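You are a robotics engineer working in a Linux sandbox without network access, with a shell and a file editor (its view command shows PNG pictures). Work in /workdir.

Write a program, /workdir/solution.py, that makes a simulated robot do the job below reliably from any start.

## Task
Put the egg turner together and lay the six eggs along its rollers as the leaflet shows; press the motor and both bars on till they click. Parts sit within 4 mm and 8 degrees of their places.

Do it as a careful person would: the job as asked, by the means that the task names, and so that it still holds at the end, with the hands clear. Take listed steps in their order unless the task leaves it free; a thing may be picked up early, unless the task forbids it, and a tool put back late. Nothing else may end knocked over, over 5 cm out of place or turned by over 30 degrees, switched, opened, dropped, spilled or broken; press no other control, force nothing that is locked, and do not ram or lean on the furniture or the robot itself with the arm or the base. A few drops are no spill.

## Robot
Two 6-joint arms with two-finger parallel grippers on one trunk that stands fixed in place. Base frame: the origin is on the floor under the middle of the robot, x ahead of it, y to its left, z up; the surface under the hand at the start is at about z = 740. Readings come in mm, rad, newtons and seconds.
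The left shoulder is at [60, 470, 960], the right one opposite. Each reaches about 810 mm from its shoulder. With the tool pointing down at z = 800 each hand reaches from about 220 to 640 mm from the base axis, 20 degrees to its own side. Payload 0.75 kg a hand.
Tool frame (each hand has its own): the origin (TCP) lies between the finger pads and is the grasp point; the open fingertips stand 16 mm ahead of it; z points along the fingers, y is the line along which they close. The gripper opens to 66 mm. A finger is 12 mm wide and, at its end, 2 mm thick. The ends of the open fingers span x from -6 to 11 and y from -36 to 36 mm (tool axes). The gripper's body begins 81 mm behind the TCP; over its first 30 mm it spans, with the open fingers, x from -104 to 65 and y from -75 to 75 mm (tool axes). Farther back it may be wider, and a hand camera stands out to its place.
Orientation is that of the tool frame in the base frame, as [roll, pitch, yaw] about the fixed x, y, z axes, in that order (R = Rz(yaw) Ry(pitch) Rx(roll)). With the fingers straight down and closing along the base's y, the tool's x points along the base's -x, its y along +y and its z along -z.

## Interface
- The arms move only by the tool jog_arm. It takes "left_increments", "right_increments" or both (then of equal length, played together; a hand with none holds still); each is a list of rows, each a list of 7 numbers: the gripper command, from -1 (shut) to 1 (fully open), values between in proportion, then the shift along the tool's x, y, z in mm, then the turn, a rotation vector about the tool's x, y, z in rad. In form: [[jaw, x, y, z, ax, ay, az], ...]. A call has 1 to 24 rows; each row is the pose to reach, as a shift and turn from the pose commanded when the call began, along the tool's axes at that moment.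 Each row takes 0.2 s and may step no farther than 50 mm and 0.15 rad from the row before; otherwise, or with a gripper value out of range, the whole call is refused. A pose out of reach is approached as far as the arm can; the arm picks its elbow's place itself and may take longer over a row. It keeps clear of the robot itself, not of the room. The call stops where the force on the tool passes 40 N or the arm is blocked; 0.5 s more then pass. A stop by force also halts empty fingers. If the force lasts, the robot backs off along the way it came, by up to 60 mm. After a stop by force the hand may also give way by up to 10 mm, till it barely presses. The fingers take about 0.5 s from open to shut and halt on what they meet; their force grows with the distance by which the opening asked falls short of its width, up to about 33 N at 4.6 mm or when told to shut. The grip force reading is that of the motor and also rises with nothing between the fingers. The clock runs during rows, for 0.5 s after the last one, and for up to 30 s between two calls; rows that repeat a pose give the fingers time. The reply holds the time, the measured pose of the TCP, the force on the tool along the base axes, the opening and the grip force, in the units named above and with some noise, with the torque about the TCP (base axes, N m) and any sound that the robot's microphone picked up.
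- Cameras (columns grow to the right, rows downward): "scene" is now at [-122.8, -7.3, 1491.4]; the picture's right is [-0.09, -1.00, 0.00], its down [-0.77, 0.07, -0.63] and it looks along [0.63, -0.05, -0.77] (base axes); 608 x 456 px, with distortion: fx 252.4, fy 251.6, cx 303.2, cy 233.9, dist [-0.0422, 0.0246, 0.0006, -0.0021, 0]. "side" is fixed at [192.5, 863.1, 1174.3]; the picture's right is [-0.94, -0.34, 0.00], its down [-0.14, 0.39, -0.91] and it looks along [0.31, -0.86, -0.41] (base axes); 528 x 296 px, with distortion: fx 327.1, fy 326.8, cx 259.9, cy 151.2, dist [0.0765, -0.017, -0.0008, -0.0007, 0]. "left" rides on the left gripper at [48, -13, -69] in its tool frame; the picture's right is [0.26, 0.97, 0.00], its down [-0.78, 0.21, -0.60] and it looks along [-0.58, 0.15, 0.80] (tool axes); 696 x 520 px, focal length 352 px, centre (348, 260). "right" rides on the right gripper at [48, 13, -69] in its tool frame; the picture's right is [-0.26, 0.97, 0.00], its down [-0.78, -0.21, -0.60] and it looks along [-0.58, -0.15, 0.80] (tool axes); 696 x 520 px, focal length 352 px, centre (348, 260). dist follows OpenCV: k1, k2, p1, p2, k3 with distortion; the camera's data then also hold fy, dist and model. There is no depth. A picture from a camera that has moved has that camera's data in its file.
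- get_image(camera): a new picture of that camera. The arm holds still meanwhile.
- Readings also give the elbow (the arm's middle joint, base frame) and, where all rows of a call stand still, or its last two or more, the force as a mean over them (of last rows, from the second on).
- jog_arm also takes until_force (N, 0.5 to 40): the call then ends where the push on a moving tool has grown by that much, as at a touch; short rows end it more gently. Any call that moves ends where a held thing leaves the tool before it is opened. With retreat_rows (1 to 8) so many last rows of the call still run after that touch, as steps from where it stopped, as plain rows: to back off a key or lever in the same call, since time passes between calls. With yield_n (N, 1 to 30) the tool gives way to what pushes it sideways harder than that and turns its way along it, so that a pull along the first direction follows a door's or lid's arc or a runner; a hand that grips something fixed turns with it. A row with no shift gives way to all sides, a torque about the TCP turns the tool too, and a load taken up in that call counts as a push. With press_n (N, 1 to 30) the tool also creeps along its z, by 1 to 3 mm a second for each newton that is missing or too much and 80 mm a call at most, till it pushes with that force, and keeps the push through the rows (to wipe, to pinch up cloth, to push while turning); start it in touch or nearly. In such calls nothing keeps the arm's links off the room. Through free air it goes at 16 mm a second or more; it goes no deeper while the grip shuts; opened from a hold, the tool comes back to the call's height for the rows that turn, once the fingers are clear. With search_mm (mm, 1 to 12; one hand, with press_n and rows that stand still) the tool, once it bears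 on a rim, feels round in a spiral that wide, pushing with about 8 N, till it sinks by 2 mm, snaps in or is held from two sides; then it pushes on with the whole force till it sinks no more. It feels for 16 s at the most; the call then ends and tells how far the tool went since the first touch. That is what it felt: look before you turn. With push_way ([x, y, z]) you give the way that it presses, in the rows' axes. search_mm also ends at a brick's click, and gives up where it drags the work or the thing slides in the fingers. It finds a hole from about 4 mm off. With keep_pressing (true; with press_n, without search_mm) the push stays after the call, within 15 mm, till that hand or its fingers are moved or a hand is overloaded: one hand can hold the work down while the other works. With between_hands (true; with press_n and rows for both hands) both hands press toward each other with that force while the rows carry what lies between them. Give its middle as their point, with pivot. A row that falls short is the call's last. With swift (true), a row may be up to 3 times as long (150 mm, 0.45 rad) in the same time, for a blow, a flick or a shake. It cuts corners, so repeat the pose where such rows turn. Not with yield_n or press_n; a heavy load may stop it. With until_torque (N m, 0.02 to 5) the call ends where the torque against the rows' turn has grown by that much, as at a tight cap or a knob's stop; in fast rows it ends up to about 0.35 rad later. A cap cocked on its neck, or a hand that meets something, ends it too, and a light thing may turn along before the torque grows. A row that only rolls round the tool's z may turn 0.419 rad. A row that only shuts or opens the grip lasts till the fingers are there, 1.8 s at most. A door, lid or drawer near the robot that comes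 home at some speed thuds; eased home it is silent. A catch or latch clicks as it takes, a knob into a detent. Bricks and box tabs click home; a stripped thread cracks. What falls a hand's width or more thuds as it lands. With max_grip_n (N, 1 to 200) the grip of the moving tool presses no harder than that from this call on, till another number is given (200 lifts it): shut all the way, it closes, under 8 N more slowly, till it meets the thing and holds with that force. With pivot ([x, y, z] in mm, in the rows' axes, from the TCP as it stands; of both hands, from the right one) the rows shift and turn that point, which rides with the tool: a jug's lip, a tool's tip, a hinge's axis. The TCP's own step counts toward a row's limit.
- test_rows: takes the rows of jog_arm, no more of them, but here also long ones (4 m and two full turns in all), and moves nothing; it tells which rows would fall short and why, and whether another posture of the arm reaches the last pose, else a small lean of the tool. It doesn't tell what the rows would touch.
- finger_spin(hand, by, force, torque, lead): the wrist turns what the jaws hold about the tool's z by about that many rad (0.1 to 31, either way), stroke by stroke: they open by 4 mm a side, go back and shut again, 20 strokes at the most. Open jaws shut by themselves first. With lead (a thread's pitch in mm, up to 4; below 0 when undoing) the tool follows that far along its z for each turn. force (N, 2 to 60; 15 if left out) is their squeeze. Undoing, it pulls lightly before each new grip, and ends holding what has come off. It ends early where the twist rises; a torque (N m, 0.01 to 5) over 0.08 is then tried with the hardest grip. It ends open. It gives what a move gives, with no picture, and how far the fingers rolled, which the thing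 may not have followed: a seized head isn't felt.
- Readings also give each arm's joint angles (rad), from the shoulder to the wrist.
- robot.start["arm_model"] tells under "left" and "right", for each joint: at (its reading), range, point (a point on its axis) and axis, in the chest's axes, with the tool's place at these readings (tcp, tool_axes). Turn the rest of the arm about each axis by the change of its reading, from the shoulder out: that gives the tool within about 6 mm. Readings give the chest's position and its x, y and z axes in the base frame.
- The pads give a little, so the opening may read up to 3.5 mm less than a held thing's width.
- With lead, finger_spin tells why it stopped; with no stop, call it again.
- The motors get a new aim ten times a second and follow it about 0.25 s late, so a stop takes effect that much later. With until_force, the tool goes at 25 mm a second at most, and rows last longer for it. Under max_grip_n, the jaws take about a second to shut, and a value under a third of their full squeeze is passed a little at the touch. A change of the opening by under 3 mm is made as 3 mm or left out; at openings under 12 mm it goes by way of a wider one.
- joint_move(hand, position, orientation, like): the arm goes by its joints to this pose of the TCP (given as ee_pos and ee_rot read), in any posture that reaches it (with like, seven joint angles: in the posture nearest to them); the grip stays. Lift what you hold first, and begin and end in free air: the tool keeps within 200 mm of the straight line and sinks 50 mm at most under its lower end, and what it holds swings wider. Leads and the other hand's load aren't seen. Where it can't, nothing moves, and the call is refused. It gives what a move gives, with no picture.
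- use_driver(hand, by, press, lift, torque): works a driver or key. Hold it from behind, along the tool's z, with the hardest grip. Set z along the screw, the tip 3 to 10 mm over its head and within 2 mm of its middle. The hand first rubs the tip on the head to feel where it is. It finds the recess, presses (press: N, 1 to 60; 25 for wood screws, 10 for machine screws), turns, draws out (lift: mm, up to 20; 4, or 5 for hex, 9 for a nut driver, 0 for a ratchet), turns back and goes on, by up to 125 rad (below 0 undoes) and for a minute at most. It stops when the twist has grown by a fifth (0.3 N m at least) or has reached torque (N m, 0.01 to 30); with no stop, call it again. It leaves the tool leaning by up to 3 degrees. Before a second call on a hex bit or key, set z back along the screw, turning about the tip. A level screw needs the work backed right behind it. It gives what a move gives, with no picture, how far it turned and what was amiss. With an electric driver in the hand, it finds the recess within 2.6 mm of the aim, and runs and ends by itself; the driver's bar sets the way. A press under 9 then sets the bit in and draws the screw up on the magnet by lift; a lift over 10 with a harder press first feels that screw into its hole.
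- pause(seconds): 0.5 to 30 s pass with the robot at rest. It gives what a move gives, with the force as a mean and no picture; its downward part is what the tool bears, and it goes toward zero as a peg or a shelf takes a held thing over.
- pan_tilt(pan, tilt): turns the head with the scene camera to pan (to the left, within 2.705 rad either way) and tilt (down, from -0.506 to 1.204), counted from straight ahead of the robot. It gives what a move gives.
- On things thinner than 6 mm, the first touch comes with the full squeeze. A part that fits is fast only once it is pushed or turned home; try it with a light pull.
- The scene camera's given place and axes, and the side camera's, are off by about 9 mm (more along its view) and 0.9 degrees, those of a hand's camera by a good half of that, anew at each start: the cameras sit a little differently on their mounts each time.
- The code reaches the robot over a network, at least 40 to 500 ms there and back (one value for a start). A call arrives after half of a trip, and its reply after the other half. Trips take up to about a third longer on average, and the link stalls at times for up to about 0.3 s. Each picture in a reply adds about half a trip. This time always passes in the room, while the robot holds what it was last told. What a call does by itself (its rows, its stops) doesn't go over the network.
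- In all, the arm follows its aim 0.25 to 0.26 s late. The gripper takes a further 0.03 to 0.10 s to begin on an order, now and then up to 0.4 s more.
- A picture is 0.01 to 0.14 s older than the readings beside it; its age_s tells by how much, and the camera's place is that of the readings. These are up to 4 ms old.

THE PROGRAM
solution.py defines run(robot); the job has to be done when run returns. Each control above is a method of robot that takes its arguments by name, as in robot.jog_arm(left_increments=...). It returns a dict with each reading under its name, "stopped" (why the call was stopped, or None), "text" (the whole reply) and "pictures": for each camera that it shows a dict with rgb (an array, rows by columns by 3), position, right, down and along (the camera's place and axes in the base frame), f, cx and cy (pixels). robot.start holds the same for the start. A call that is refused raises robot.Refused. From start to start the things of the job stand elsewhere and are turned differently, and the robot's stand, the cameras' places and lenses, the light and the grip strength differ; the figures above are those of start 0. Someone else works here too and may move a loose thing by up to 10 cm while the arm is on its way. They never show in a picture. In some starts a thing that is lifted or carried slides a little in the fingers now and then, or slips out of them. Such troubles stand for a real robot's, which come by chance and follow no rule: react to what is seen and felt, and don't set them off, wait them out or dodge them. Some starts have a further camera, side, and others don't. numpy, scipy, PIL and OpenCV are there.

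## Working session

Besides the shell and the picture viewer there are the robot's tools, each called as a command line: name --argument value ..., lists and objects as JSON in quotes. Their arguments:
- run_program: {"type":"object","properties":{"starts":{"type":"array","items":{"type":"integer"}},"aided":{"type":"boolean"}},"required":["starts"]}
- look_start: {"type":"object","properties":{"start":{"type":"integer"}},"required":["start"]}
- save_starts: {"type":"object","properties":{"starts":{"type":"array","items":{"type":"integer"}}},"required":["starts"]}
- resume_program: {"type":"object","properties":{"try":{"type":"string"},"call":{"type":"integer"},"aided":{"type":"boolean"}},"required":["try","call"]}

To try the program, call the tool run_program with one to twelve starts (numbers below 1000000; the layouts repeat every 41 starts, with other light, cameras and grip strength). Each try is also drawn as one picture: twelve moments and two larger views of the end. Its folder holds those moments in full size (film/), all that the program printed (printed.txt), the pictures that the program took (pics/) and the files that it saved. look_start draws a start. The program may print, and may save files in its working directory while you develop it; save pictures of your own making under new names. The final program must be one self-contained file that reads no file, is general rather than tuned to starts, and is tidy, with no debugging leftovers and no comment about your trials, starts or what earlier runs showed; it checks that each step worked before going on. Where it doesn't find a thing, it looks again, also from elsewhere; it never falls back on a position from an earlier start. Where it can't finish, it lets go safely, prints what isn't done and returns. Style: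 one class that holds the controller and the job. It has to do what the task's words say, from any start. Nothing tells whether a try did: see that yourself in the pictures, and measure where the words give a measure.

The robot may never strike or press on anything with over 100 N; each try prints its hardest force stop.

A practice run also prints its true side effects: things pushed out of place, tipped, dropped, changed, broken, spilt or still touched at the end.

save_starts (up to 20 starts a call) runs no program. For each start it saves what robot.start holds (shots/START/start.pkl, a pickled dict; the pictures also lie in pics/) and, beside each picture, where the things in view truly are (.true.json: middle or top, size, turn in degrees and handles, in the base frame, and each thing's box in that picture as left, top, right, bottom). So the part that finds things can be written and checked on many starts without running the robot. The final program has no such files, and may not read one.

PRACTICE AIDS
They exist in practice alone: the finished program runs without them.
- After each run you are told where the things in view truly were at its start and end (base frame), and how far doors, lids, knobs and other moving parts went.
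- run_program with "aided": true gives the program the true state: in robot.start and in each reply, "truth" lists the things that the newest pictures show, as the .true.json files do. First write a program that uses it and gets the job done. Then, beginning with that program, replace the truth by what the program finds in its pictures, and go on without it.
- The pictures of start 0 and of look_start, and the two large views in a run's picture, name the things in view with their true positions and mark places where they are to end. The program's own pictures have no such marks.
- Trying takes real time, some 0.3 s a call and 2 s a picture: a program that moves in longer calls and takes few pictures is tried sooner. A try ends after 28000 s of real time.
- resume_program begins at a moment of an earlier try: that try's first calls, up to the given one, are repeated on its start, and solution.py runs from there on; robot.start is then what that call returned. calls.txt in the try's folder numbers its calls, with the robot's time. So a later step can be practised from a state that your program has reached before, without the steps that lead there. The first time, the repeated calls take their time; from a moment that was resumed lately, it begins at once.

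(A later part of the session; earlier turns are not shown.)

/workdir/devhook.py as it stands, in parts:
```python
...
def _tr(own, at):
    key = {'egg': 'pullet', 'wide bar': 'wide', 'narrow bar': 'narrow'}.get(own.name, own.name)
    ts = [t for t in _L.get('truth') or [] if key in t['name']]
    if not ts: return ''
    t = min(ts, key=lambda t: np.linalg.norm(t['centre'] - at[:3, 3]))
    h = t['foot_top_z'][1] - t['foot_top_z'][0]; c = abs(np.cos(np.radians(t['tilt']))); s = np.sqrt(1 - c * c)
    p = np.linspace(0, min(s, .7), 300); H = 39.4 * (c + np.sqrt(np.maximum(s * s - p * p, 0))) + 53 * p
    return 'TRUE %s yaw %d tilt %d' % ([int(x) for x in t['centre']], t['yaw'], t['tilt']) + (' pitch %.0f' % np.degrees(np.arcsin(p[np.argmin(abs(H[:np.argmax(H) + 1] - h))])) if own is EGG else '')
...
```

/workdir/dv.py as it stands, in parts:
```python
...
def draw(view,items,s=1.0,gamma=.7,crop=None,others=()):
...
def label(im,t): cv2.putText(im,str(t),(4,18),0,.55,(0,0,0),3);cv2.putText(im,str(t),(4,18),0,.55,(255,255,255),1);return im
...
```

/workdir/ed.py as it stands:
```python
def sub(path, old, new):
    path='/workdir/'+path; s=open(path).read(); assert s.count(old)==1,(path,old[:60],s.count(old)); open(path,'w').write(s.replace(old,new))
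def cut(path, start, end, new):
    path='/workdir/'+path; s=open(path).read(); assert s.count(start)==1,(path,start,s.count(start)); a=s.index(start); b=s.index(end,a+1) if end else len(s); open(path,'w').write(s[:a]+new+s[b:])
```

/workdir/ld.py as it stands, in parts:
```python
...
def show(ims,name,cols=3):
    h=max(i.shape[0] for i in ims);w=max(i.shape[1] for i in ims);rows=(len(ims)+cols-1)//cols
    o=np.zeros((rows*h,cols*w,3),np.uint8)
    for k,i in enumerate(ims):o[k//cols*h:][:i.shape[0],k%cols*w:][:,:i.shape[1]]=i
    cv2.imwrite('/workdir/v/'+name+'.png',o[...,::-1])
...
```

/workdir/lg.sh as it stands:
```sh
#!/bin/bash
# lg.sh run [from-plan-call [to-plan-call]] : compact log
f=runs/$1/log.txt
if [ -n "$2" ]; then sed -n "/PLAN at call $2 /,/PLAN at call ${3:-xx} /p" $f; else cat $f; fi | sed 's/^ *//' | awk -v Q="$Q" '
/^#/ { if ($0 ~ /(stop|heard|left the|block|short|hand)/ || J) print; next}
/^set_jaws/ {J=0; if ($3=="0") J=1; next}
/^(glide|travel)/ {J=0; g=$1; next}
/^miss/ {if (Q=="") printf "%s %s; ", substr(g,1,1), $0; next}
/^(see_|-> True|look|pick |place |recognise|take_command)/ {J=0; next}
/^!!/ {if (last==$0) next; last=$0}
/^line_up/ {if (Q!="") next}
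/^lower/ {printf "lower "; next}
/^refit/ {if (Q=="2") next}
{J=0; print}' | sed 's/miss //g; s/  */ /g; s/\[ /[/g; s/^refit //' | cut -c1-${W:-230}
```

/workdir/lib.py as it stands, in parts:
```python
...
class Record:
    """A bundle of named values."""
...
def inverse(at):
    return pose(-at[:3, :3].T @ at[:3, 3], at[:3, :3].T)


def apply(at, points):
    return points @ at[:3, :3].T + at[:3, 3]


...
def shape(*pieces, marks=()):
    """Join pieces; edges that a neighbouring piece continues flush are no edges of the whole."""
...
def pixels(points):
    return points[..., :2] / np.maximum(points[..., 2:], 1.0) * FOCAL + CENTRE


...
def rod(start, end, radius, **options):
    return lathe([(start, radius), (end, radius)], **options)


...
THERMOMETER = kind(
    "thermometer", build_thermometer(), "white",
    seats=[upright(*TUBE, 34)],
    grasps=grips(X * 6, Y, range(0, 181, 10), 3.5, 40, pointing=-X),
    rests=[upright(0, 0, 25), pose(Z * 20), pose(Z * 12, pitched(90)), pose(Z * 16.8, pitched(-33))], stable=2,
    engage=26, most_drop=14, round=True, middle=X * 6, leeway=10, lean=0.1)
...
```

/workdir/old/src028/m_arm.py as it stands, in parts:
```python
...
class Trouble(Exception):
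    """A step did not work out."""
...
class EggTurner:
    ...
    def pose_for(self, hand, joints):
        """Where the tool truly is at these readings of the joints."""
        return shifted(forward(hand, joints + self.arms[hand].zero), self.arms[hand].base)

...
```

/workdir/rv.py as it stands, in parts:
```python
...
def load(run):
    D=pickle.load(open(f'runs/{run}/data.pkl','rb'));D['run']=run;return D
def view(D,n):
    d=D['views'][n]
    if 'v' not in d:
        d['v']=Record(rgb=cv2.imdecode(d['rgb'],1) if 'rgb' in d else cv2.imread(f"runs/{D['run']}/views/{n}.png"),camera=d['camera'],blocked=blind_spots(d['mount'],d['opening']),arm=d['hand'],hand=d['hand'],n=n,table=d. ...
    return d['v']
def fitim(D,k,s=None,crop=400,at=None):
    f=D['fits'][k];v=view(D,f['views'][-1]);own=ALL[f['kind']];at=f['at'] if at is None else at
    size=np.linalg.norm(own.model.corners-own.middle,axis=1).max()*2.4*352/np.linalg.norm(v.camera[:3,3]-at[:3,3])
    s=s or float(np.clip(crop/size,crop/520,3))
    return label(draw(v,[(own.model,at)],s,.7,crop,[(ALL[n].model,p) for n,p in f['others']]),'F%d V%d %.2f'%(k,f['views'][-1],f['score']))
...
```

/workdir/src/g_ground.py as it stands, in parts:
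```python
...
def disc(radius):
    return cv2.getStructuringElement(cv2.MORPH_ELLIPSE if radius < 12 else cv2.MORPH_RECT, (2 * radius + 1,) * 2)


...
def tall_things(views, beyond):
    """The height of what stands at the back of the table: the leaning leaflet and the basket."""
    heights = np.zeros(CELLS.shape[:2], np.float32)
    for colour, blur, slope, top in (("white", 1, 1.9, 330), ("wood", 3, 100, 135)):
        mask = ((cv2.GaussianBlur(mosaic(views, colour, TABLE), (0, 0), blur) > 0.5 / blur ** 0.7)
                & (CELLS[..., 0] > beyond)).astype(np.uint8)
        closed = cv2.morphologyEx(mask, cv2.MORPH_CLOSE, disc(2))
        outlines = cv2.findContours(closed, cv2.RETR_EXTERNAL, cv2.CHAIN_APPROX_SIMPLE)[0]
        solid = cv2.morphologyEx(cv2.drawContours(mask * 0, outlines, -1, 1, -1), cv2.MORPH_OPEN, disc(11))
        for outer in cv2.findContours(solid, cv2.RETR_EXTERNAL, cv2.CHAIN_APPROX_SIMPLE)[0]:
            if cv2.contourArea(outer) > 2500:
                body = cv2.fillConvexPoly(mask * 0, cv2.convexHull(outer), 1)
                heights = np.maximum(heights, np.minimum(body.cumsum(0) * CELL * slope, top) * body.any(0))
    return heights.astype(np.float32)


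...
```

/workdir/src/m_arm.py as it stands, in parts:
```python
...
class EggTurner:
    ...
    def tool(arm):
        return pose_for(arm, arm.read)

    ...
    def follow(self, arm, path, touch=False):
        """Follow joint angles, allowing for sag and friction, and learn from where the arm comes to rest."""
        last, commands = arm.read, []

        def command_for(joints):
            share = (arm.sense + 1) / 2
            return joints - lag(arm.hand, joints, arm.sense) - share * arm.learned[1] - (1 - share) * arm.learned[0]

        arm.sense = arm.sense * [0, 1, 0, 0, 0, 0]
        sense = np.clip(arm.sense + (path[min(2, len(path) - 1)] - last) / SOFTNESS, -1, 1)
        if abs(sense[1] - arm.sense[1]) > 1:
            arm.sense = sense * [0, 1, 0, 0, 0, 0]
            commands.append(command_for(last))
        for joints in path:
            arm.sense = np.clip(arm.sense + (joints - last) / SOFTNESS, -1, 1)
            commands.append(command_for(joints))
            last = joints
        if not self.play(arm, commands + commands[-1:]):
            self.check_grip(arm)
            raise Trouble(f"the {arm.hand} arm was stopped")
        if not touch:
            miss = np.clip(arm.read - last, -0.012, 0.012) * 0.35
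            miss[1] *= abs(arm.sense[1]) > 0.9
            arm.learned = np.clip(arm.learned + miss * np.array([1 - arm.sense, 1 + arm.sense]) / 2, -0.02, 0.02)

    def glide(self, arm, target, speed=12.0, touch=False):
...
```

View /workdir/v/a.png

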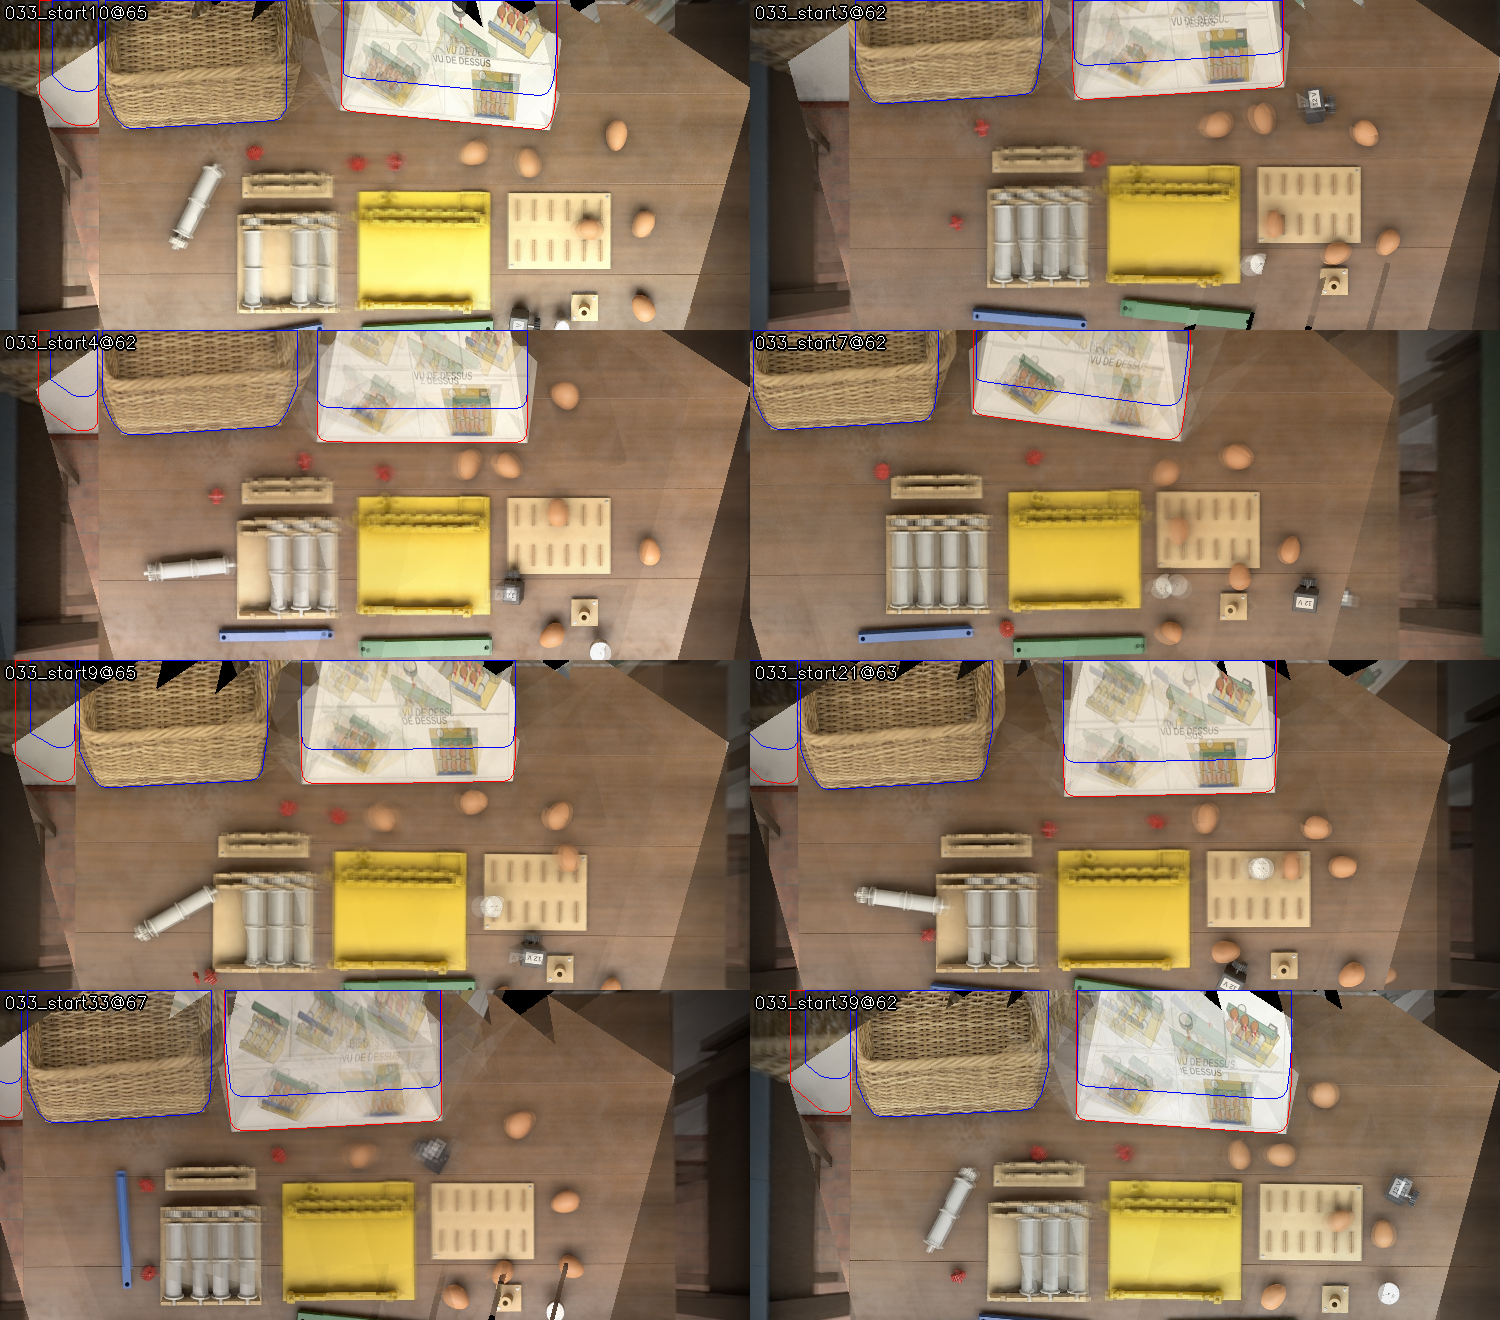

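```bash
cd /workdir && cat > ms.py <<'EOF'
import re,glob,sys,numpy as np
rows=[]
for d in sorted(glob.glob(f'runs/{sys.argv[1]}*')):
    L=open(d+'/log.txt').read().split('\n');ctx=[];call=''
    for i,l in enumerate(L):
        dep=(len(l)-len(l.lstrip()))//2;w=l.split()[:1]
        if not w: continue
        ctx=ctx[:dep]+[l.strip()]
        if w[0][0]=='#': call=w[0];F=l.strip()
        if w[0]=='miss' and not any(c.startswith('lower') for c in ctx):
            v=np.array(re.findall(r'-?\d+\.?\d*',l),float);rows.append((np.linalg.norm(v[:3]),d[-8:],call,v,[c.split()[0] for c in ctx[:-1]],F.split('F')[1].split('w')[0]))
n=np.array([r[0] for r in rows]);print(len(n),np.percentile(n,[50,90,99,99.9]))
seen=set()
for r in sorted(rows,key=lambda r:-r[0]):
    k=(r[1],int(r[2][1:])//30)
    if r[0]>4.5 and k not in seen: seen.add(k);print('%.1f'%r[0],*r[1:])
EOF
python ms.py 033 | cut -c1-170 | head -50
```

```text
3263 [ 1.37477271  3.03479818  6.74003358 18.91428729]
20.7 _start10 #80 [  7.7  -0.8  19.2  -4.  -52.7 -13.5] ['pick', 'line_up', 'glide']  [-1.7  2.6 20.8] 
18.9 _start10 #93 [  5.8  -1.   18.    0.9 -52.  -27.4] ['pick', 'line_up', 'glide']  [ 2.5 -0.7 24.2] 
10.9 _start10 #147 [-6.3  0.5 -8.9  7.1 26.4 -4.5] ['pick', 'glide']  [0.3 0.8 2.1] 
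8.1 3_start3 #129 [  1.2  -0.7   8.   -4.1 -10.9  -0.6] ['place', 'glide']  [ 0.7 -1.4 -2.4] 
8.0 _start10 #174 [ 1.6  0.1  7.8 -2.7 -6.4 -2.3] ['pick', 'travel']  [ 8.9 -3.3 -1. ] 
7.8 3_start4 #493 [  5.5  -0.6   5.5   4.1 -18.3   0.7] ['glide']  [ 1.2 -0.1 -4.2] 
7.6 _start21 #147 [  2.4   0.7   7.2   2.7 -11.4  -3.8] ['place', 'glide']  [-2.4 -1.1 -3.5] 
7.1 3_start4 #637 [ -3.   -3.1  -5.7 -10.9  14.   -4.1] ['place', 'glide']  [-7.8 -4.9  0. ] 
6.8 3_start4 #127 [  2.5  -1.1   6.2  -5.3 -17.5  -0.9] ['pick', 'glide']  [ 9.6 -7.4 -2.4] 
6.7 _start10 #306 [ 1.7 -1.6  6.3 -8.5 -8.8 -0. ] ['place', 'glide']  [-0.5  2.  -3.7] 
6.6 3_start4 #809 [-1.9 -1.3 -6.2 -3.4  6.3 -0.1] ['place', 'glide']  [3.1 2.3 1.2] 
6.1 3_start9 #715 [-0.5 -0.3 -6.1 -1.   2.7 -1. ] ['place', 'line_up', 'glide']  [ 6.9  5.7 -0.5] 
6.0 _start33 #306 [-1.3 -0.9 -5.8 -4.5  9.3 -5.1] ['pick', 'glide']  [ 0.1 -0.5 -4.4] 
6.0 3_start4 #409 [  1.9  -1.    5.6  -8.5 -10.5   4.4] ['place', 'glide']  [ 2.7 -5.4 -2.1] 
6.0 _start33 #743 [ 1.5 -1.4  5.6 -3.2 -3.2 -3.1] ['pick', 'line_up', 'glide']  [-5.   2.6 -0.1] 
5.9 3_start3 #408 [-0.  -0.5  5.9 -6.9 -2.  -0. ] ['place', 'glide']  [-1.1  0.3 -3.3] 
5.8 3_start3 #745 [ 1.8  0.8  5.5  4.6 -8.7 -4. ] ['place', 'line_up', 'glide']  [ 8.5  7.6 -1. ] 
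5.8 _start39 #539 [-0.6  0.5 -5.7  2.1  8.   0. ] ['survey', 'overview', 'travel']  [ 7.5 -1.8  0.6] 
5.7 _start39 #195 [ 0.5  2.1  5.3 11.6 -3.3  3.8] ['place', 'glide']  [ 5.  11.6 -1.2] 
5.7 _start39 #447 [-0.6  1.7 -5.4  7.8  4.8  1.2] ['place', 'glide']  [-2.8  3.4  1.2] 
5.4 _start33 #846 [-1.2 -0.6 -5.2 -0.7 11.9  0.6] ['pick', 'glide']  [-1.1  0.8 -4.6] 
5.2 _start10 #876 [-2.  -0.4 -4.8 -3.6 10.7 -1.5] ['pick', 'line_up', 'glide']  [-5.5 -2.8  1.4] 
5.2 3_start3 #678 [-2.1  3.  -3.7 13.8  7.3 -5.1] ['place', 'glide']  [ 0.2 -0.2  1.2] 
5.2 3_start9 #255 [-0.5  2.1 -4.7 15.3  5.2  1.1] ['place', 'glide']  [-2.9  5.9  1.2] 
5.2 _start21 #710 [-1.  -1.3 -4.9 -2.2  2.6  3.6] ['place', 'line_up', 'glide']  [-0.8 -1.1  0.9] 
5.2 _start10 #789 [ 1.4 -2.3 -4.4 -3.   5.2 -2.7] ['place', 'travel']  [-6.1 -6.6 -1.1] 
5.1 _start33 #400 [-1.4 -0.4 -4.9 -6.7  5.4  2.9] ['survey', 'find_parts', 'overview', 'travel']  [ 3.7  5.  -1. ] 
5.1 _start39 #144 [  1.7  -0.4   4.8  -6.2 -10.1   2. ] ['pick', 'glide']  [ 3.1 -2.9 -2.4] 
5.1 _start21 #326 [ 1.2  1.2  4.8  9.8 -8.8  5.6] ['press', 'push_down', 'travel']  [ 5.4  4.4 -0.5] 
5.0 _start39 #610 [-1.2  0.2 -4.8 -4.1 10.6 -1.8] ['pick', 'travel']  [ 8.4 -0.2 -2.5] 
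4.9 3_start9 #591 [-0.4 -0.5 -4.9 -5.4  3.2 -0.9] ['place', 'travel']  [3.1 5.  1.6] 
4.9 3_start9 #548 [-2.2 -1.  -4.3 -4.9 11.8 -0.8] ['place', 'glide']  [-3.5 -3.6  0.9] 
4.9 _start10 #298 [-1.3  2.  -4.3  5.8  6.7  1.7] ['place', 'travel']  [ 3.2 -4.1 -0.1] 
4.9 3_start4 #825 [ 2.5  1.6  3.9  6.2 -6.6  0.4] ['pick', 'travel']  [ 9.5  9.8 -1.5] 
4.9 3_start3 #456 [-2.8  0.9 -3.9  5.6  4.8 -1.7] ['place', 'glide']  [-0.8  1.2  1. ] 
4.9 _start33 #192 [-0.8  0.2 -4.8  3.6  1.9 -0.5] ['place', 'line_up', 'glide']  [ 1.6 -1.9  1.4] 
4.9 3_start4 #545 [-0.8  0.  -4.8 -1.   2.2 -1.9] ['survey', 'find_parts', 'overview', 'travel']  [ 5.2 -5.7  0.8] 
4.9 3_start4 #371 [-1.4  0.7 -4.6 -4.2  6.6  4.6] ['survey', 'overview', 'travel']  [ 3.6  4.2 -1.1] 
4.8 3_start4 #114 [-2.3  1.5 -3.9  5.9  4.4 -1.5] ['place', 'glide']  [-3.5  2.4  1.1] 
4.7 _start10 #449 [-1.1 -1.  -4.5 -8.1  5.5 -3.6] ['place', 'travel']  [-4.  -4.2  1. ] 
4.7 _start33 #827 [-0.3  1.1  4.6  4.3 -2.6  3.5] ['place', 'glide']  [-0.2 -1.6 -3.1] 
4.7 3_start4 #519 [-0.2 -1.7 -4.4  1.6  3.9 -3.6] ['survey', 'overview', 'travel']  [ 5.  -1.6 -1.1] 
4.7 3_start4 #209 [ 0.8  1.7  4.3  8.5 -2.6 -1.2] ['pick', 'glide']  [ 6.6 10.6 -3.7] 
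4.7 3_start3 #100 [-3.4 -0.3 -3.2  0.1  7.6 -3.6] ['place', 'glide']  [ 0.8  0.3 -3.9] 
4.6 _start39 #875 [-2.9  0.1 -3.6  2.8  4.4 -7.1] ['inspect', 'travel']  [-4.   3.6 -0.6] 
4.6 3_start3 #34 [-0.4 -0.2  4.6 -4.8 -4.6 -0.2] ['set_up', 'calibrate', 'travel']  [-2.7  4.2  1.3] 
4.6 _start33 #299 [ 1.1  2.2 -3.9  3.  -1.1  2.5] ['pick', 'travel']  [5.1 4.  0.6] 
4.6 3_start9 #297 [ 1.  -0.7  4.4 -2.8 -5.2 -1.8] ['pick', 'glide']  [ 1.1 -1.3 -2.9] 
4.6 3_start3 #437 [ 0.2 -1.2  4.4 -2.5  0.7 -3. ] ['place', 'glide']  [-0.6  1.4 -3.3] 
```

```bash
cd /workdir && python - <<'EOF'
from ed import *
sub('src/m_arm.py',"""        if not touch:
            miss""","""        if not touch:
            if np.linalg.norm((self.tool(arm) - pose_for(arm, last))[:3, 3]) > 13:
                arm.astray = True
                raise Trouble(f"the {arm.hand} hand met something on its way")
            miss""")
sub('src/g_ground.py','''    for colour, blur, slope, top in (("white", 1, 1.9, 330), ("wood", 3, 100, 135)):''','''    for colour, blur, slope, top, overhang in (("white", 1, 1.9, 330, 0), ("wood", 3, 100, 135, 7)):''')
sub('src/g_ground.py','''body = cv2.fillConvexPoly(mask * 0, cv2.convexHull(outer), 1)''','''body = cv2.dilate(cv2.fillConvexPoly(mask * 0, cv2.convexHull(outer), 1), disc(overhang))''')
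EOF
f(){ Q=1 W=150 ./lg.sh $1 $2 $3 | grep -v '^->' | grep -E 'therm|!!|lower|#' ; echo; }; f 033_start10 545 707; f 033_start4 738 840;  f 033_start33 572 695; f 033_start39 497 678
```

```text
PLAN at call 545 thermometer move(left thermometer[653.7 552. 756.6] [518.7 459.5 760. ] g16 c12.3 pick0.7 o53 place0.1 l0.5) seatNone 1.1s
F97 thermometer V96 s0.32 n137 [-3.5 0. -1.9] [0. 9. 14.7]
F98 thermometer V96 s0.32 n137 [-3.5 0. -1.9] [0. 9. 14.7]
SEEN False thermometer[653.7 552. 756.6] x [0.85, -0.01, 0.53] seat None TRUE [273, -375, 758] yaw 12 tilt 0
!! the thermometer is not where it was
!! STEP Lost the thermometer is not where it was 
FOUND thermometer[676. 35.1 758.8] x [0.77, -0.07, 0.63] TRUE [273, -375, 758] yaw 12 tilt 0
PLAN at call 593 thermometer None 1.0s
!! STEP Lost no thermometer is seen that can be reached 
FOUND thermometer[274. -376.1 766.7] x [0.08, -0.01, 1.0] TRUE [273, -375, 758] yaw 12 tilt 0
PLAN at call 635 thermometer move(right thermometer[274. -376.1 766.7] [512.8 -25.8 774. ] g5 c1.5 pick0.4 o53 place1.1 l0.9) seat0 0.1s
F99 thermometer V123 s0.92 n85 [0.1 0.3 1.5] [-1.1 -1.1 0.3]
F100 thermometer V123 s0.92 n85 [0.1 0.3 1.5] [-1.1 -1.1 0.3]
SEEN True thermometer[274.1 -375.8 768.2] x [0.06, 0.01, 1.0] seat None TRUE [273, -375, 758] yaw 12 tilt 0
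F101 thermometer V124 s0.85 n154 [0.4 0.1 -0.9] [0.3 -1.8 3.3]
SEEN True thermometer[274.5 -375.7 767.3] x [0.03, 0.01, 1.0] seat None TRUE [273, -375, 758] yaw 12 tilt 0
lower -> 0.17
#647 jog_arm r 1 F [0.7 1.8 4.4] w 38.8 28.8 
F102 thermometer V125 s0.93 n68 [-0.1 -0.2 0.9] [0.3 0.2 -0. ]
F104 thermometer V126 s0.88 n67 [-0. 0. 0.2] [0.3 0.2 -0. ]
lower -> 3.23
F107 thermometer V127 s0.87 n101 [0.3 -0.2 5.8] [1.2 -2.8 -1.2]
SEEN True thermometer[513.3 -26.3 779.8] x [-0.05, -0.02, 1.0] seat None TRUE [512, -26, 769] yaw 87 tilt 0
F108 thermometer V127 s0.86 n102 [0.1 0.1 0.9] [0.5 -0.5 0. ]
F109 thermometer V127 s0.86 n102 [0.1 0.1 0.9] [0.5 -0.5 0. ]
SEEN True thermometer[513.4 -26.2 780.7] x [-0.06, -0.03, 1.0] seat None TRUE [512, -26, 769] yaw 87 tilt 0
PLAN at call 662 thermometer move(right thermometer[513.4 -26.2 780.7] [513. -26.1 774. ] g4 c2.9 pick1.6 o48 place1.3 l0.9) seat0 0.1s
F110 thermometer V128 s0.97 n76 [-0.1 -0.3 -4.5] [-1.9 4.1 -0.3]
F111 thermometer V128 s0.97 n76 [-0.1 -0.3 -4.5] [-1.9 4.1 -0.3]
SEEN True thermometer[513.3 -26.5 776.2] x [0.01, 0.0, 1.0] seat 0 TRUE [512, -26, 769] yaw 87 tilt 0
F112 thermometer V129 s1.00 n85 [0.3 0.5 -1.2] [-0.4 -0.1 -1.2]
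SEEN True thermometer[514.2 -26. 774. ] x [-0.0, 0.0, 1.0] seat 0 TRUE [512, -26, 769] yaw 87 tilt 0
lower -> -0.17
#692 jog_arm r 1 F [0.6 -0.1 2.9] w 38.8 8.6 
lower -> -1.32

PLAN at call 738 thermometer move(right thermometer[687.3 -296.4 760.4] [392.7 -499.9 765. ] g11 c24.0 pick12.9 o52 place2.1 l0.5) seatNone 1.5s
F128 thermometer V164 s0.35 n109 [-7.2 4.9 1.2] [3.3 0.2 3.7]
F129 thermometer V164 s0.70 n132 [0.3 1.8 -0.6] [0. 0.2 0. ]
SEEN True thermometer[684.2 -285.9 757.4] x [0.89, -0.0, 0.46] seat None TRUE [293, -450, 758] yaw 57 tilt 0
PLAN at call 743 thermometer move(right thermometer[684.2 -285.9 757.4] [392.7 -499.9 760. ] g18 c12.5 pick1.0 o52 place0.0 l0.5) seatNone 1.0s
F131 thermometer V165 s0.44 n118 [-3.1 3.7 1.1] [-0. -3.5 -2.3]
F132 thermometer V165 s0.44 n118 [-3.1 3.7 1.1] [-0. -3.5 -2.3]
SEEN False thermometer[684.2 -285.9 757.4] x [0.89, -0.0, 0.46] seat None TRUE [293, -450, 758] yaw 57 tilt 0
!! the thermometer is not where it was
!! STEP Lost the thermometer is not where it was 
FOUND thermometer[292.7 -450.2 765.2] x [0.07, 0.0, 1.0] TRUE [293, -450, 758] yaw 57 tilt 0
PLAN at call 790 thermometer move(right thermometer[292.7 -450.2 765.2] [562.2 -25.8 774. ] g7 c3.0 pick0.8 o53 place2.2 l11.9) seat0 0.1s
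F133 thermometer V179 s0.91 n104 [1.4 0.7 2.3] [-1.8 -4.7 0.2]
F134 thermometer V179 s0.91 n104 [1.4 0.7 2.3] [-1.8 -4.7 0.2]
SEEN True thermometer[294.1 -449.5 767.5] x [-0.01, 0.04, 1.0] seat None TRUE [293, -450, 758] yaw 57 tilt 0
F135 thermometer V180 s1.00 n70 [0.3 -0.1 1.5] [2.2 0.9 0.5]
SEEN True thermometer[294.4 -449.6 768.9] x [0.0, -0.0, 1.0] seat None TRUE [293, -450, 758] yaw 57 tilt 0
lower -> 0.17
#803 jog_arm r 1 F [-1.8 0.2 4.3] w 38.3 33.6 
F136 thermometer V181 s0.93 n56 [-0.3 -0.2 -0. ] [0. 0. -0.]
F137 thermometer V182 s0.95 n56 [-0. -0. 0.1] [0. 0. -0.]
lower -> 5.94
F138 thermometer V183 s0.96 n69 [-1.6 -0.5 5.4] [0.2 3.3 0.2]
SEEN True thermometer[560.5 -26.4 779.4] x [0.06, -0.0, 1.0] seat None TRUE [561, -27, 769] yaw -61 tilt 0
F139 thermometer V183 s0.97 n69 [-0.5 -0.3 1.1] [-1.5 2.5 0.7]
F140 thermometer V183 s0.97 n69 [-0.5 -0.3 1.1] [-1.5 2.5 0.7]
SEEN True thermometer[560.1 -26.7 780.6] x [0.1, 0.02, 0.99] seat None TRUE [561, -27, 769] yaw -61 tilt 0
PLAN at call 823 thermometer move(right thermometer[560.1 -26.7 780.6] [562. -25.9 774. ] g7 c11.7 pick7.5 o46 place2.2 l11.9) seat0 0.9s
F141 thermometer V184 s0.97 n99 [1.1 0.8 -3.7] [2.8 -2.7 -0.9]
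F142 thermometer V184 s0.97 n99 [1.1 0.8 -3.7] [2.8 -2.7 -0.9]
SEEN True thermometer[561.1 -25.9 776.8] x [0.05, -0.03, 1.0] seat 0 TRUE [561, -27, 769] yaw -61 tilt 0
F143 thermometer V185 s0.99 n78 [1. 0.1 -0.7] [-1.4 -3. -1.5]
SEEN True thermometer[563.5 -26.9 774. ] x [-0.0, 0.0, 1.0] seat 0 TRUE [561, -27, 769] yaw -61 tilt 0

PLAN at call 572 thermometer move(left thermometer[276.6 124.3 757.5] [509.8 126.9 774. ] g9 c3.2 pick0.2 o52 place3.0 l13.8) seat0 0.1s
F116 thermometer V121 s0.29 n109 [-1.7 0.8 1.4] [-0.2 -1.4 -3.4]
F117 thermometer V121 s0.29 n109 [-1.7 0.8 1.4] [-0.2 -1.4 -3.4]
SEEN False thermometer[276.6 124.3 757.5] x [-0.81, 0.09, 0.58] seat None TRUE [289, -364, 758] yaw -102 tilt 0
!! the thermometer is not where it was
!! STEP Lost the thermometer is not where it was 
FOUND thermometer[289.9 -364.9 765.9] x [-0.01, 0.03, 1.0] TRUE [289, -364, 758] yaw -102 tilt 0
PLAN at call 623 thermometer move(right thermometer[289.9 -364.9 765.9] [235.3 -28.6 765. ] g0 c9.7 pick0.1 o52 place0.0 l0.5) seatNone 1.6s
F119 thermometer V136 s0.94 n107 [0.1 2.7 -0.4] [1.3 1.3 -0.1]
F120 thermometer V136 s0.94 n107 [0.1 2.7 -0.4] [1.3 1.3 -0.1]
SEEN True thermometer[290.2 -362.1 765. ] x [0.0, 0.0, 1.0] seat None TRUE [289, -364, 758] yaw -102 tilt 0
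F121 thermometer V137 s0.97 n210 [-0.6 -0.2 1.7] [-0.2 0.9 -2.9]
SEEN True thermometer[290.4 -362.3 765. ] x [0.0, 0.0, 1.0] seat None TRUE [289, -364, 758] yaw -102 tilt 0
lower -> -0.34
#635 jog_arm r 1 F [1.9 0.3 6.3] w 38.2 28.8 
F122 thermometer V138 s0.88 n82 [0.4 0.1 1.6] [0. -0.3 0. ]
F123 thermometer V139 s0.79 n82 [0. -0. -2.8] [0.3 0.2 -0. ]
lower -> 0.79
F124 thermometer V140 s0.95 n86 [1.1 0.3 4.4] [0.3 7. -0.4]
SEEN True thermometer[236.4 -28.3 769.4] x [0.12, -0.01, 0.99] seat None TRUE [237, -29, 759] yaw 79 tilt 0
PLAN at call 651 thermometer move(left thermometer[236.4 -28.3 769.4] [509.9 127.1 774. ] g3 c0.3 pick0.1 o52 place0.2 l0.5) seat0 0.1s
F125 thermometer V141 s0.93 n86 [-0.9 -0.7 -0.1] [-2.8 2.8 0.7]
F126 thermometer V141 s0.93 n86 [-0.9 -0.7 -0.1] [-2.8 2.8 0.7]
SEEN True thermometer[235.4 -28.9 769.3] x [0.17, 0.04, 0.98] seat None TRUE [237, -29, 759] yaw 79 tilt 0
F127 thermometer V142 s0.66 n192 [-0.3 0.2 -1. ] [0.2 0.1 0.9]
SEEN True thermometer[235.2 -28.8 768.3] x [0.17, 0.04, 0.98] seat None TRUE [237, -29, 759] yaw 79 tilt 0
lower -> -0.10
#668 jog_arm l 1 F [-0.5 1.2 5. ] w 38.4 29.5 
F128 thermometer V143 s0.73 n81 [0.9 -0.2 -1.1] [0. -0.1 -0. ]
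F130 thermometer V144 s0.89 n83 [0.1 0. 0.1] [0. -0.2 0. ]
lower -> 1.44
F133 thermometer V145 s0.88 n106 [0.7 -0.1 3.6] [-2. 0.6 0.5]
SEEN True thermometer[510.7 126.9 777.6] x [0.01, 0.03, 1.0] seat 0 TRUE [511, 124, 769] yaw 79 tilt 0
F134 thermometer V146 s1.00 n79 [-0.7 0.4 -1.3] [1.7 -0.7 -3.1]
SEEN True thermometer[511.2 126.8 774. ] x [-0.0, 0.0, 1.0] seat 0 TRUE [511, 124, 769] yaw 79 tilt 0

PLAN at call 497 thermometer move(right thermometer[315.5 -529.9 758.3] [514. -29.3 774. ] g6 c2.0 pick0.6 o52 place1.4 l8.5) seat0 0.1s
F93 thermometer V96 s0.65 n111 [6. -1.2 10.4] [-0.5 -13.6 6.2]
F94 thermometer V96 s0.96 n83 [0.1 0.1 0.9] [-0.4 0.2 0. ]
SEEN True thermometer[324.2 -531. 768.8] x [0.03, 0.02, 1.0] seat None TRUE [327, -530, 758] yaw -31 tilt 0
F95 thermometer V97 s0.95 n83 [-0.6 0. -0.3] [0.5 1.9 -0.1]
SEEN True thermometer[323.5 -530.9 768.4] x [0.07, 0.01, 1.0] seat None TRUE [327, -530, 758] yaw -31 tilt 0
lower -> -0.75
#510 jog_arm r 1 F [0.3 -0.1 3.5] w 38.4 33.2 
#514 jog_arm r 24 F [4.5 0.6 0.6] w 0.0 23.6 stopped in row 10 (right hand): the held thing left the tool; the commanded pose is now the measured one 
!! the thermometer slipped out of the fingers
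!! STEP Lost the thermometer slipped out of the fingers 
FOUND thermometer[454.3 -356.8 762.4] x [0.08, 0.03, -1.0] TRUE [455, -354, 769] yaw -67 tilt 172
PLAN at call 556 thermometer move(right thermometer[454.3 -356.8 762.4] [512.6 -543.4 760. ] g28 c15.2 pick1.9 o48 place2.2 l0.5) seatNone 1.0s
F96 thermometer V111 s0.94 n110 [-1. -2.8 -7.1] [-1.8 -3.5 -0.3]
F97 thermometer V111 s0.94 n110 [-1. -2.8 -7.1] [-1.8 -3.5 -0.3]
SEEN True thermometer[453.3 -359.6 755.2] x [0.14, 0.0, -0.99] seat None TRUE [455, -354, 769] yaw -67 tilt 172
PLAN at call 561 thermometer None 1.4s
!! STEP Lost no thermometer is seen that can be reached 
FOUND thermometer[454.8 -356.8 762.9] x [0.14, 0.02, -0.99] TRUE [455, -354, 769] yaw -67 tilt 172
PLAN at call 604 thermometer move(right thermometer[454.8 -356.8 762.9] [512.6 -543.4 760. ] g28 c14.3 pick1.0 o52 place2.2 l0.5) seatNone 1.0s
F98 thermometer V125 s0.93 n116 [0.1 -0.2 -1.7] [-0.9 -0.5 -0.3]
F99 thermometer V125 s0.93 n116 [0.1 -0.2 -1.7] [-0.9 -0.5 -0.3]
SEEN True thermometer[455.4 -356.9 763.4] x [0.14, -0.01, -0.99] seat None TRUE [455, -354, 769] yaw -67 tilt 172
F100 thermometer V126 s0.89 n116 [-0.1 -0.5 -1.1] [-0.5 0.1 6.9]
SEEN True thermometer[455.3 -357.5 763.4] x [0.14, -0.02, -0.99] seat None TRUE [455, -354, 769] yaw -67 tilt 172
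lower -> -1.17
#616 jog_arm r 1 F [-4.5 -1.1 3.3] w 38.4 32.9 
F101 thermometer V127 s0.93 n90 [0.2 0.9 -0.5] [-0.8 0. 0.1]
F102 thermometer V128 s0.90 n90 [-0. 0.1 -0.1] [-0.2 0. -0. ]
lower -> 0.00
F103 thermometer V129 s0.75 n68 [-2.2 0.4 1.5] [1.1 -0. 0.5]
SEEN True thermometer[510.4 -543.1 761.5] x [0.0, 1.0, 0.02] seat None TRUE [514, -546, 760] yaw 1 tilt 90
PLAN at call 630 thermometer move(right thermometer[510.4 -543.1 761.5] [514.1 -29.4 774. ] g9 c5.0 pick2.1 o52 place2.9 l11.6) seat0 0.1s
F105 thermometer V130 s0.97 n108 [0.3 0.9 -1. ] [-2.3 0. 0. ]
F106 thermometer V130 s0.97 n108 [0.3 0.9 -1. ] [-2.3 0. 0. ]
SEEN True thermometer[510.6 -542.8 760. ] x [0.0, 1.0, -0.0] seat None TRUE [514, -546, 760] yaw 1 tilt 90
F107 thermometer V131 s0.98 n216 [0. 0.6 0.6] [-0.7 0. 0.8]
SEEN True thermometer[510.5 -542.8 760.1] x [-0.01, 1.0, 0.0] seat None TRUE [514, -546, 760] yaw 1 tilt 90
lower -> 0.09
#642 jog_arm r 1 F [-4.3 -1.3 2.2] w 38.4 33.1 
F108 thermometer V132 s0.92 n78 [-0.3 0.1 0.2] [-0.3 0.3 -0. ]
F109 thermometer V133 s0.96 n78 [-0.1 -0. 0.1] [-0.2 0.3 0. ]
lower -> 10.47
F110 thermometer V134 s0.92 n78 [-0.2 -0.3 2.4] [0.1 0.1 0. ]
lower -> 3.38
F111 thermometer V135 s1.00 n89 [-1.2 -0.6 1.5] [-3.4 -0.1 0.1]
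SEEN True thermometer[512.7 -30.1 775.5] x [-0.0, 0.06, 1.0] seat 0 TRUE [511, -26, 769] yaw -144 tilt 0
F112 thermometer V136 s0.96 n77 [1.5 0.8 0.8] [3.6 0.2 -0. ]
SEEN True thermometer[515.7 -30.4 774. ] x [-0.0, 0.0, 1.0] seat 0 TRUE [511, -26, 769] yaw -144 tilt 0
```

```bash
cd /workdir && cat > t7.py <<'EOF'
from rv import *
ims=[]
for run,k,z in (('033_start39',95,765),('033_start10',107,774),('033_start4',135,765),('033_start4',138,774)):
    D=load(run);f=D['fits'][k];v=view(D,f['views'][-1]);at=f['at']
    ims.append(fitim(D,k,s=3))
    ims.append(label(draw(v,[(THERMOMETER.model,at)],3,.7,400,[])*0+draw(Record(**{**vars(v)}),[(shape(rod(-1,1,.1)),at)],3,1.3,400,[]),'raw'))
show(ims,'a',4)
EOF
python t7.py
```

```text
(no output)
```

View /workdir/v/a.png

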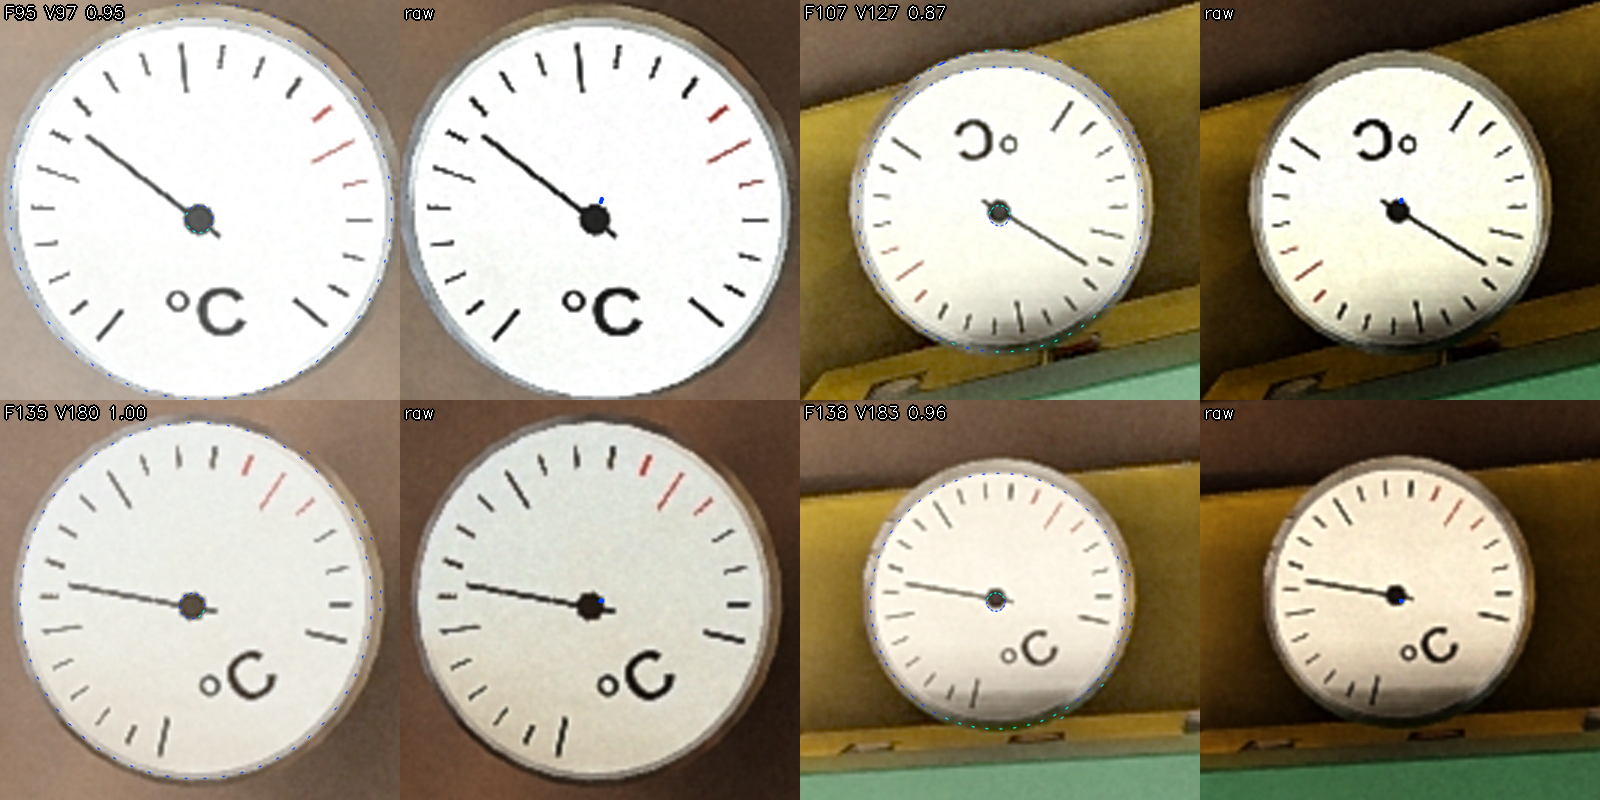

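```bash
cd /workdir && cat > t8.py <<'EOF'
from rv import *
import glob
ims=[]
for run in sorted(glob.glob('runs/033*')):
    run=run[5:];D=load(run);got=0
    for k,f in enumerate(D['fits']):
        if f['kind']!='thermometer' or f['score']<.8 or f['at'][2,0]<.95: continue
        d=D['views'][f['views'][-1]]
        if d['held'] or len(f['views'])>1: continue
        T=[t for t in d['truth'] if 'thermo' in t['name']]
        if not T or T[0]['tilt']>1: continue
        top=T[0]['foot_top_z'][1];v=view(D,f['views'][-1]);hub=apply(f['at'],X*12);c=v.camera[:3,3]
        if c[2]-top>135 or got>=2 or (got and last==v.n): continue
        last=v.n;got+=1
        hub=c+(hub-c)*(top-c[2])/(hub[2]-c[2])
        a,r=np.meshgrid(np.linspace(0,2*np.pi,360),np.arange(15,24,.05))
        P=hub+np.dstack([r*np.cos(a),r*np.sin(a),0*a]);im=cv2.remap(v.rgb,pixels(apply(inverse(v.camera),P)).astype(np.float32),None,cv2.INTER_CUBIC)
        im=np.ascontiguousarray(im)
        for rr in range(16,24): cv2.line(im,(0,(rr-15)*20),(6,(rr-15)*20),(255,0,0));cv2.putText(im,str(rr),(8,(rr-15)*20+4),0,.35,(255,0,0))
        ims.append(label(im,'   %s V%d top%d h%d az%d off%d'%(run[9:],v.n,top,c[2]-top,np.degrees(np.arctan2(*(c-hub)[1::-1]))%360,np.linalg.norm((c-hub)[:2]))))
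show(ims,'a',4);print(T)
EOF
python t8.py
```

```text
[{'name': 'dial thermometer', 'centre': [511.0, 24.0, 769.0], 'size': [40.0, 40.0, 37.0], 'yaw': -154.0, 'tilt': 0, 'foot_top_z': [750.0, 787.0]}]
```

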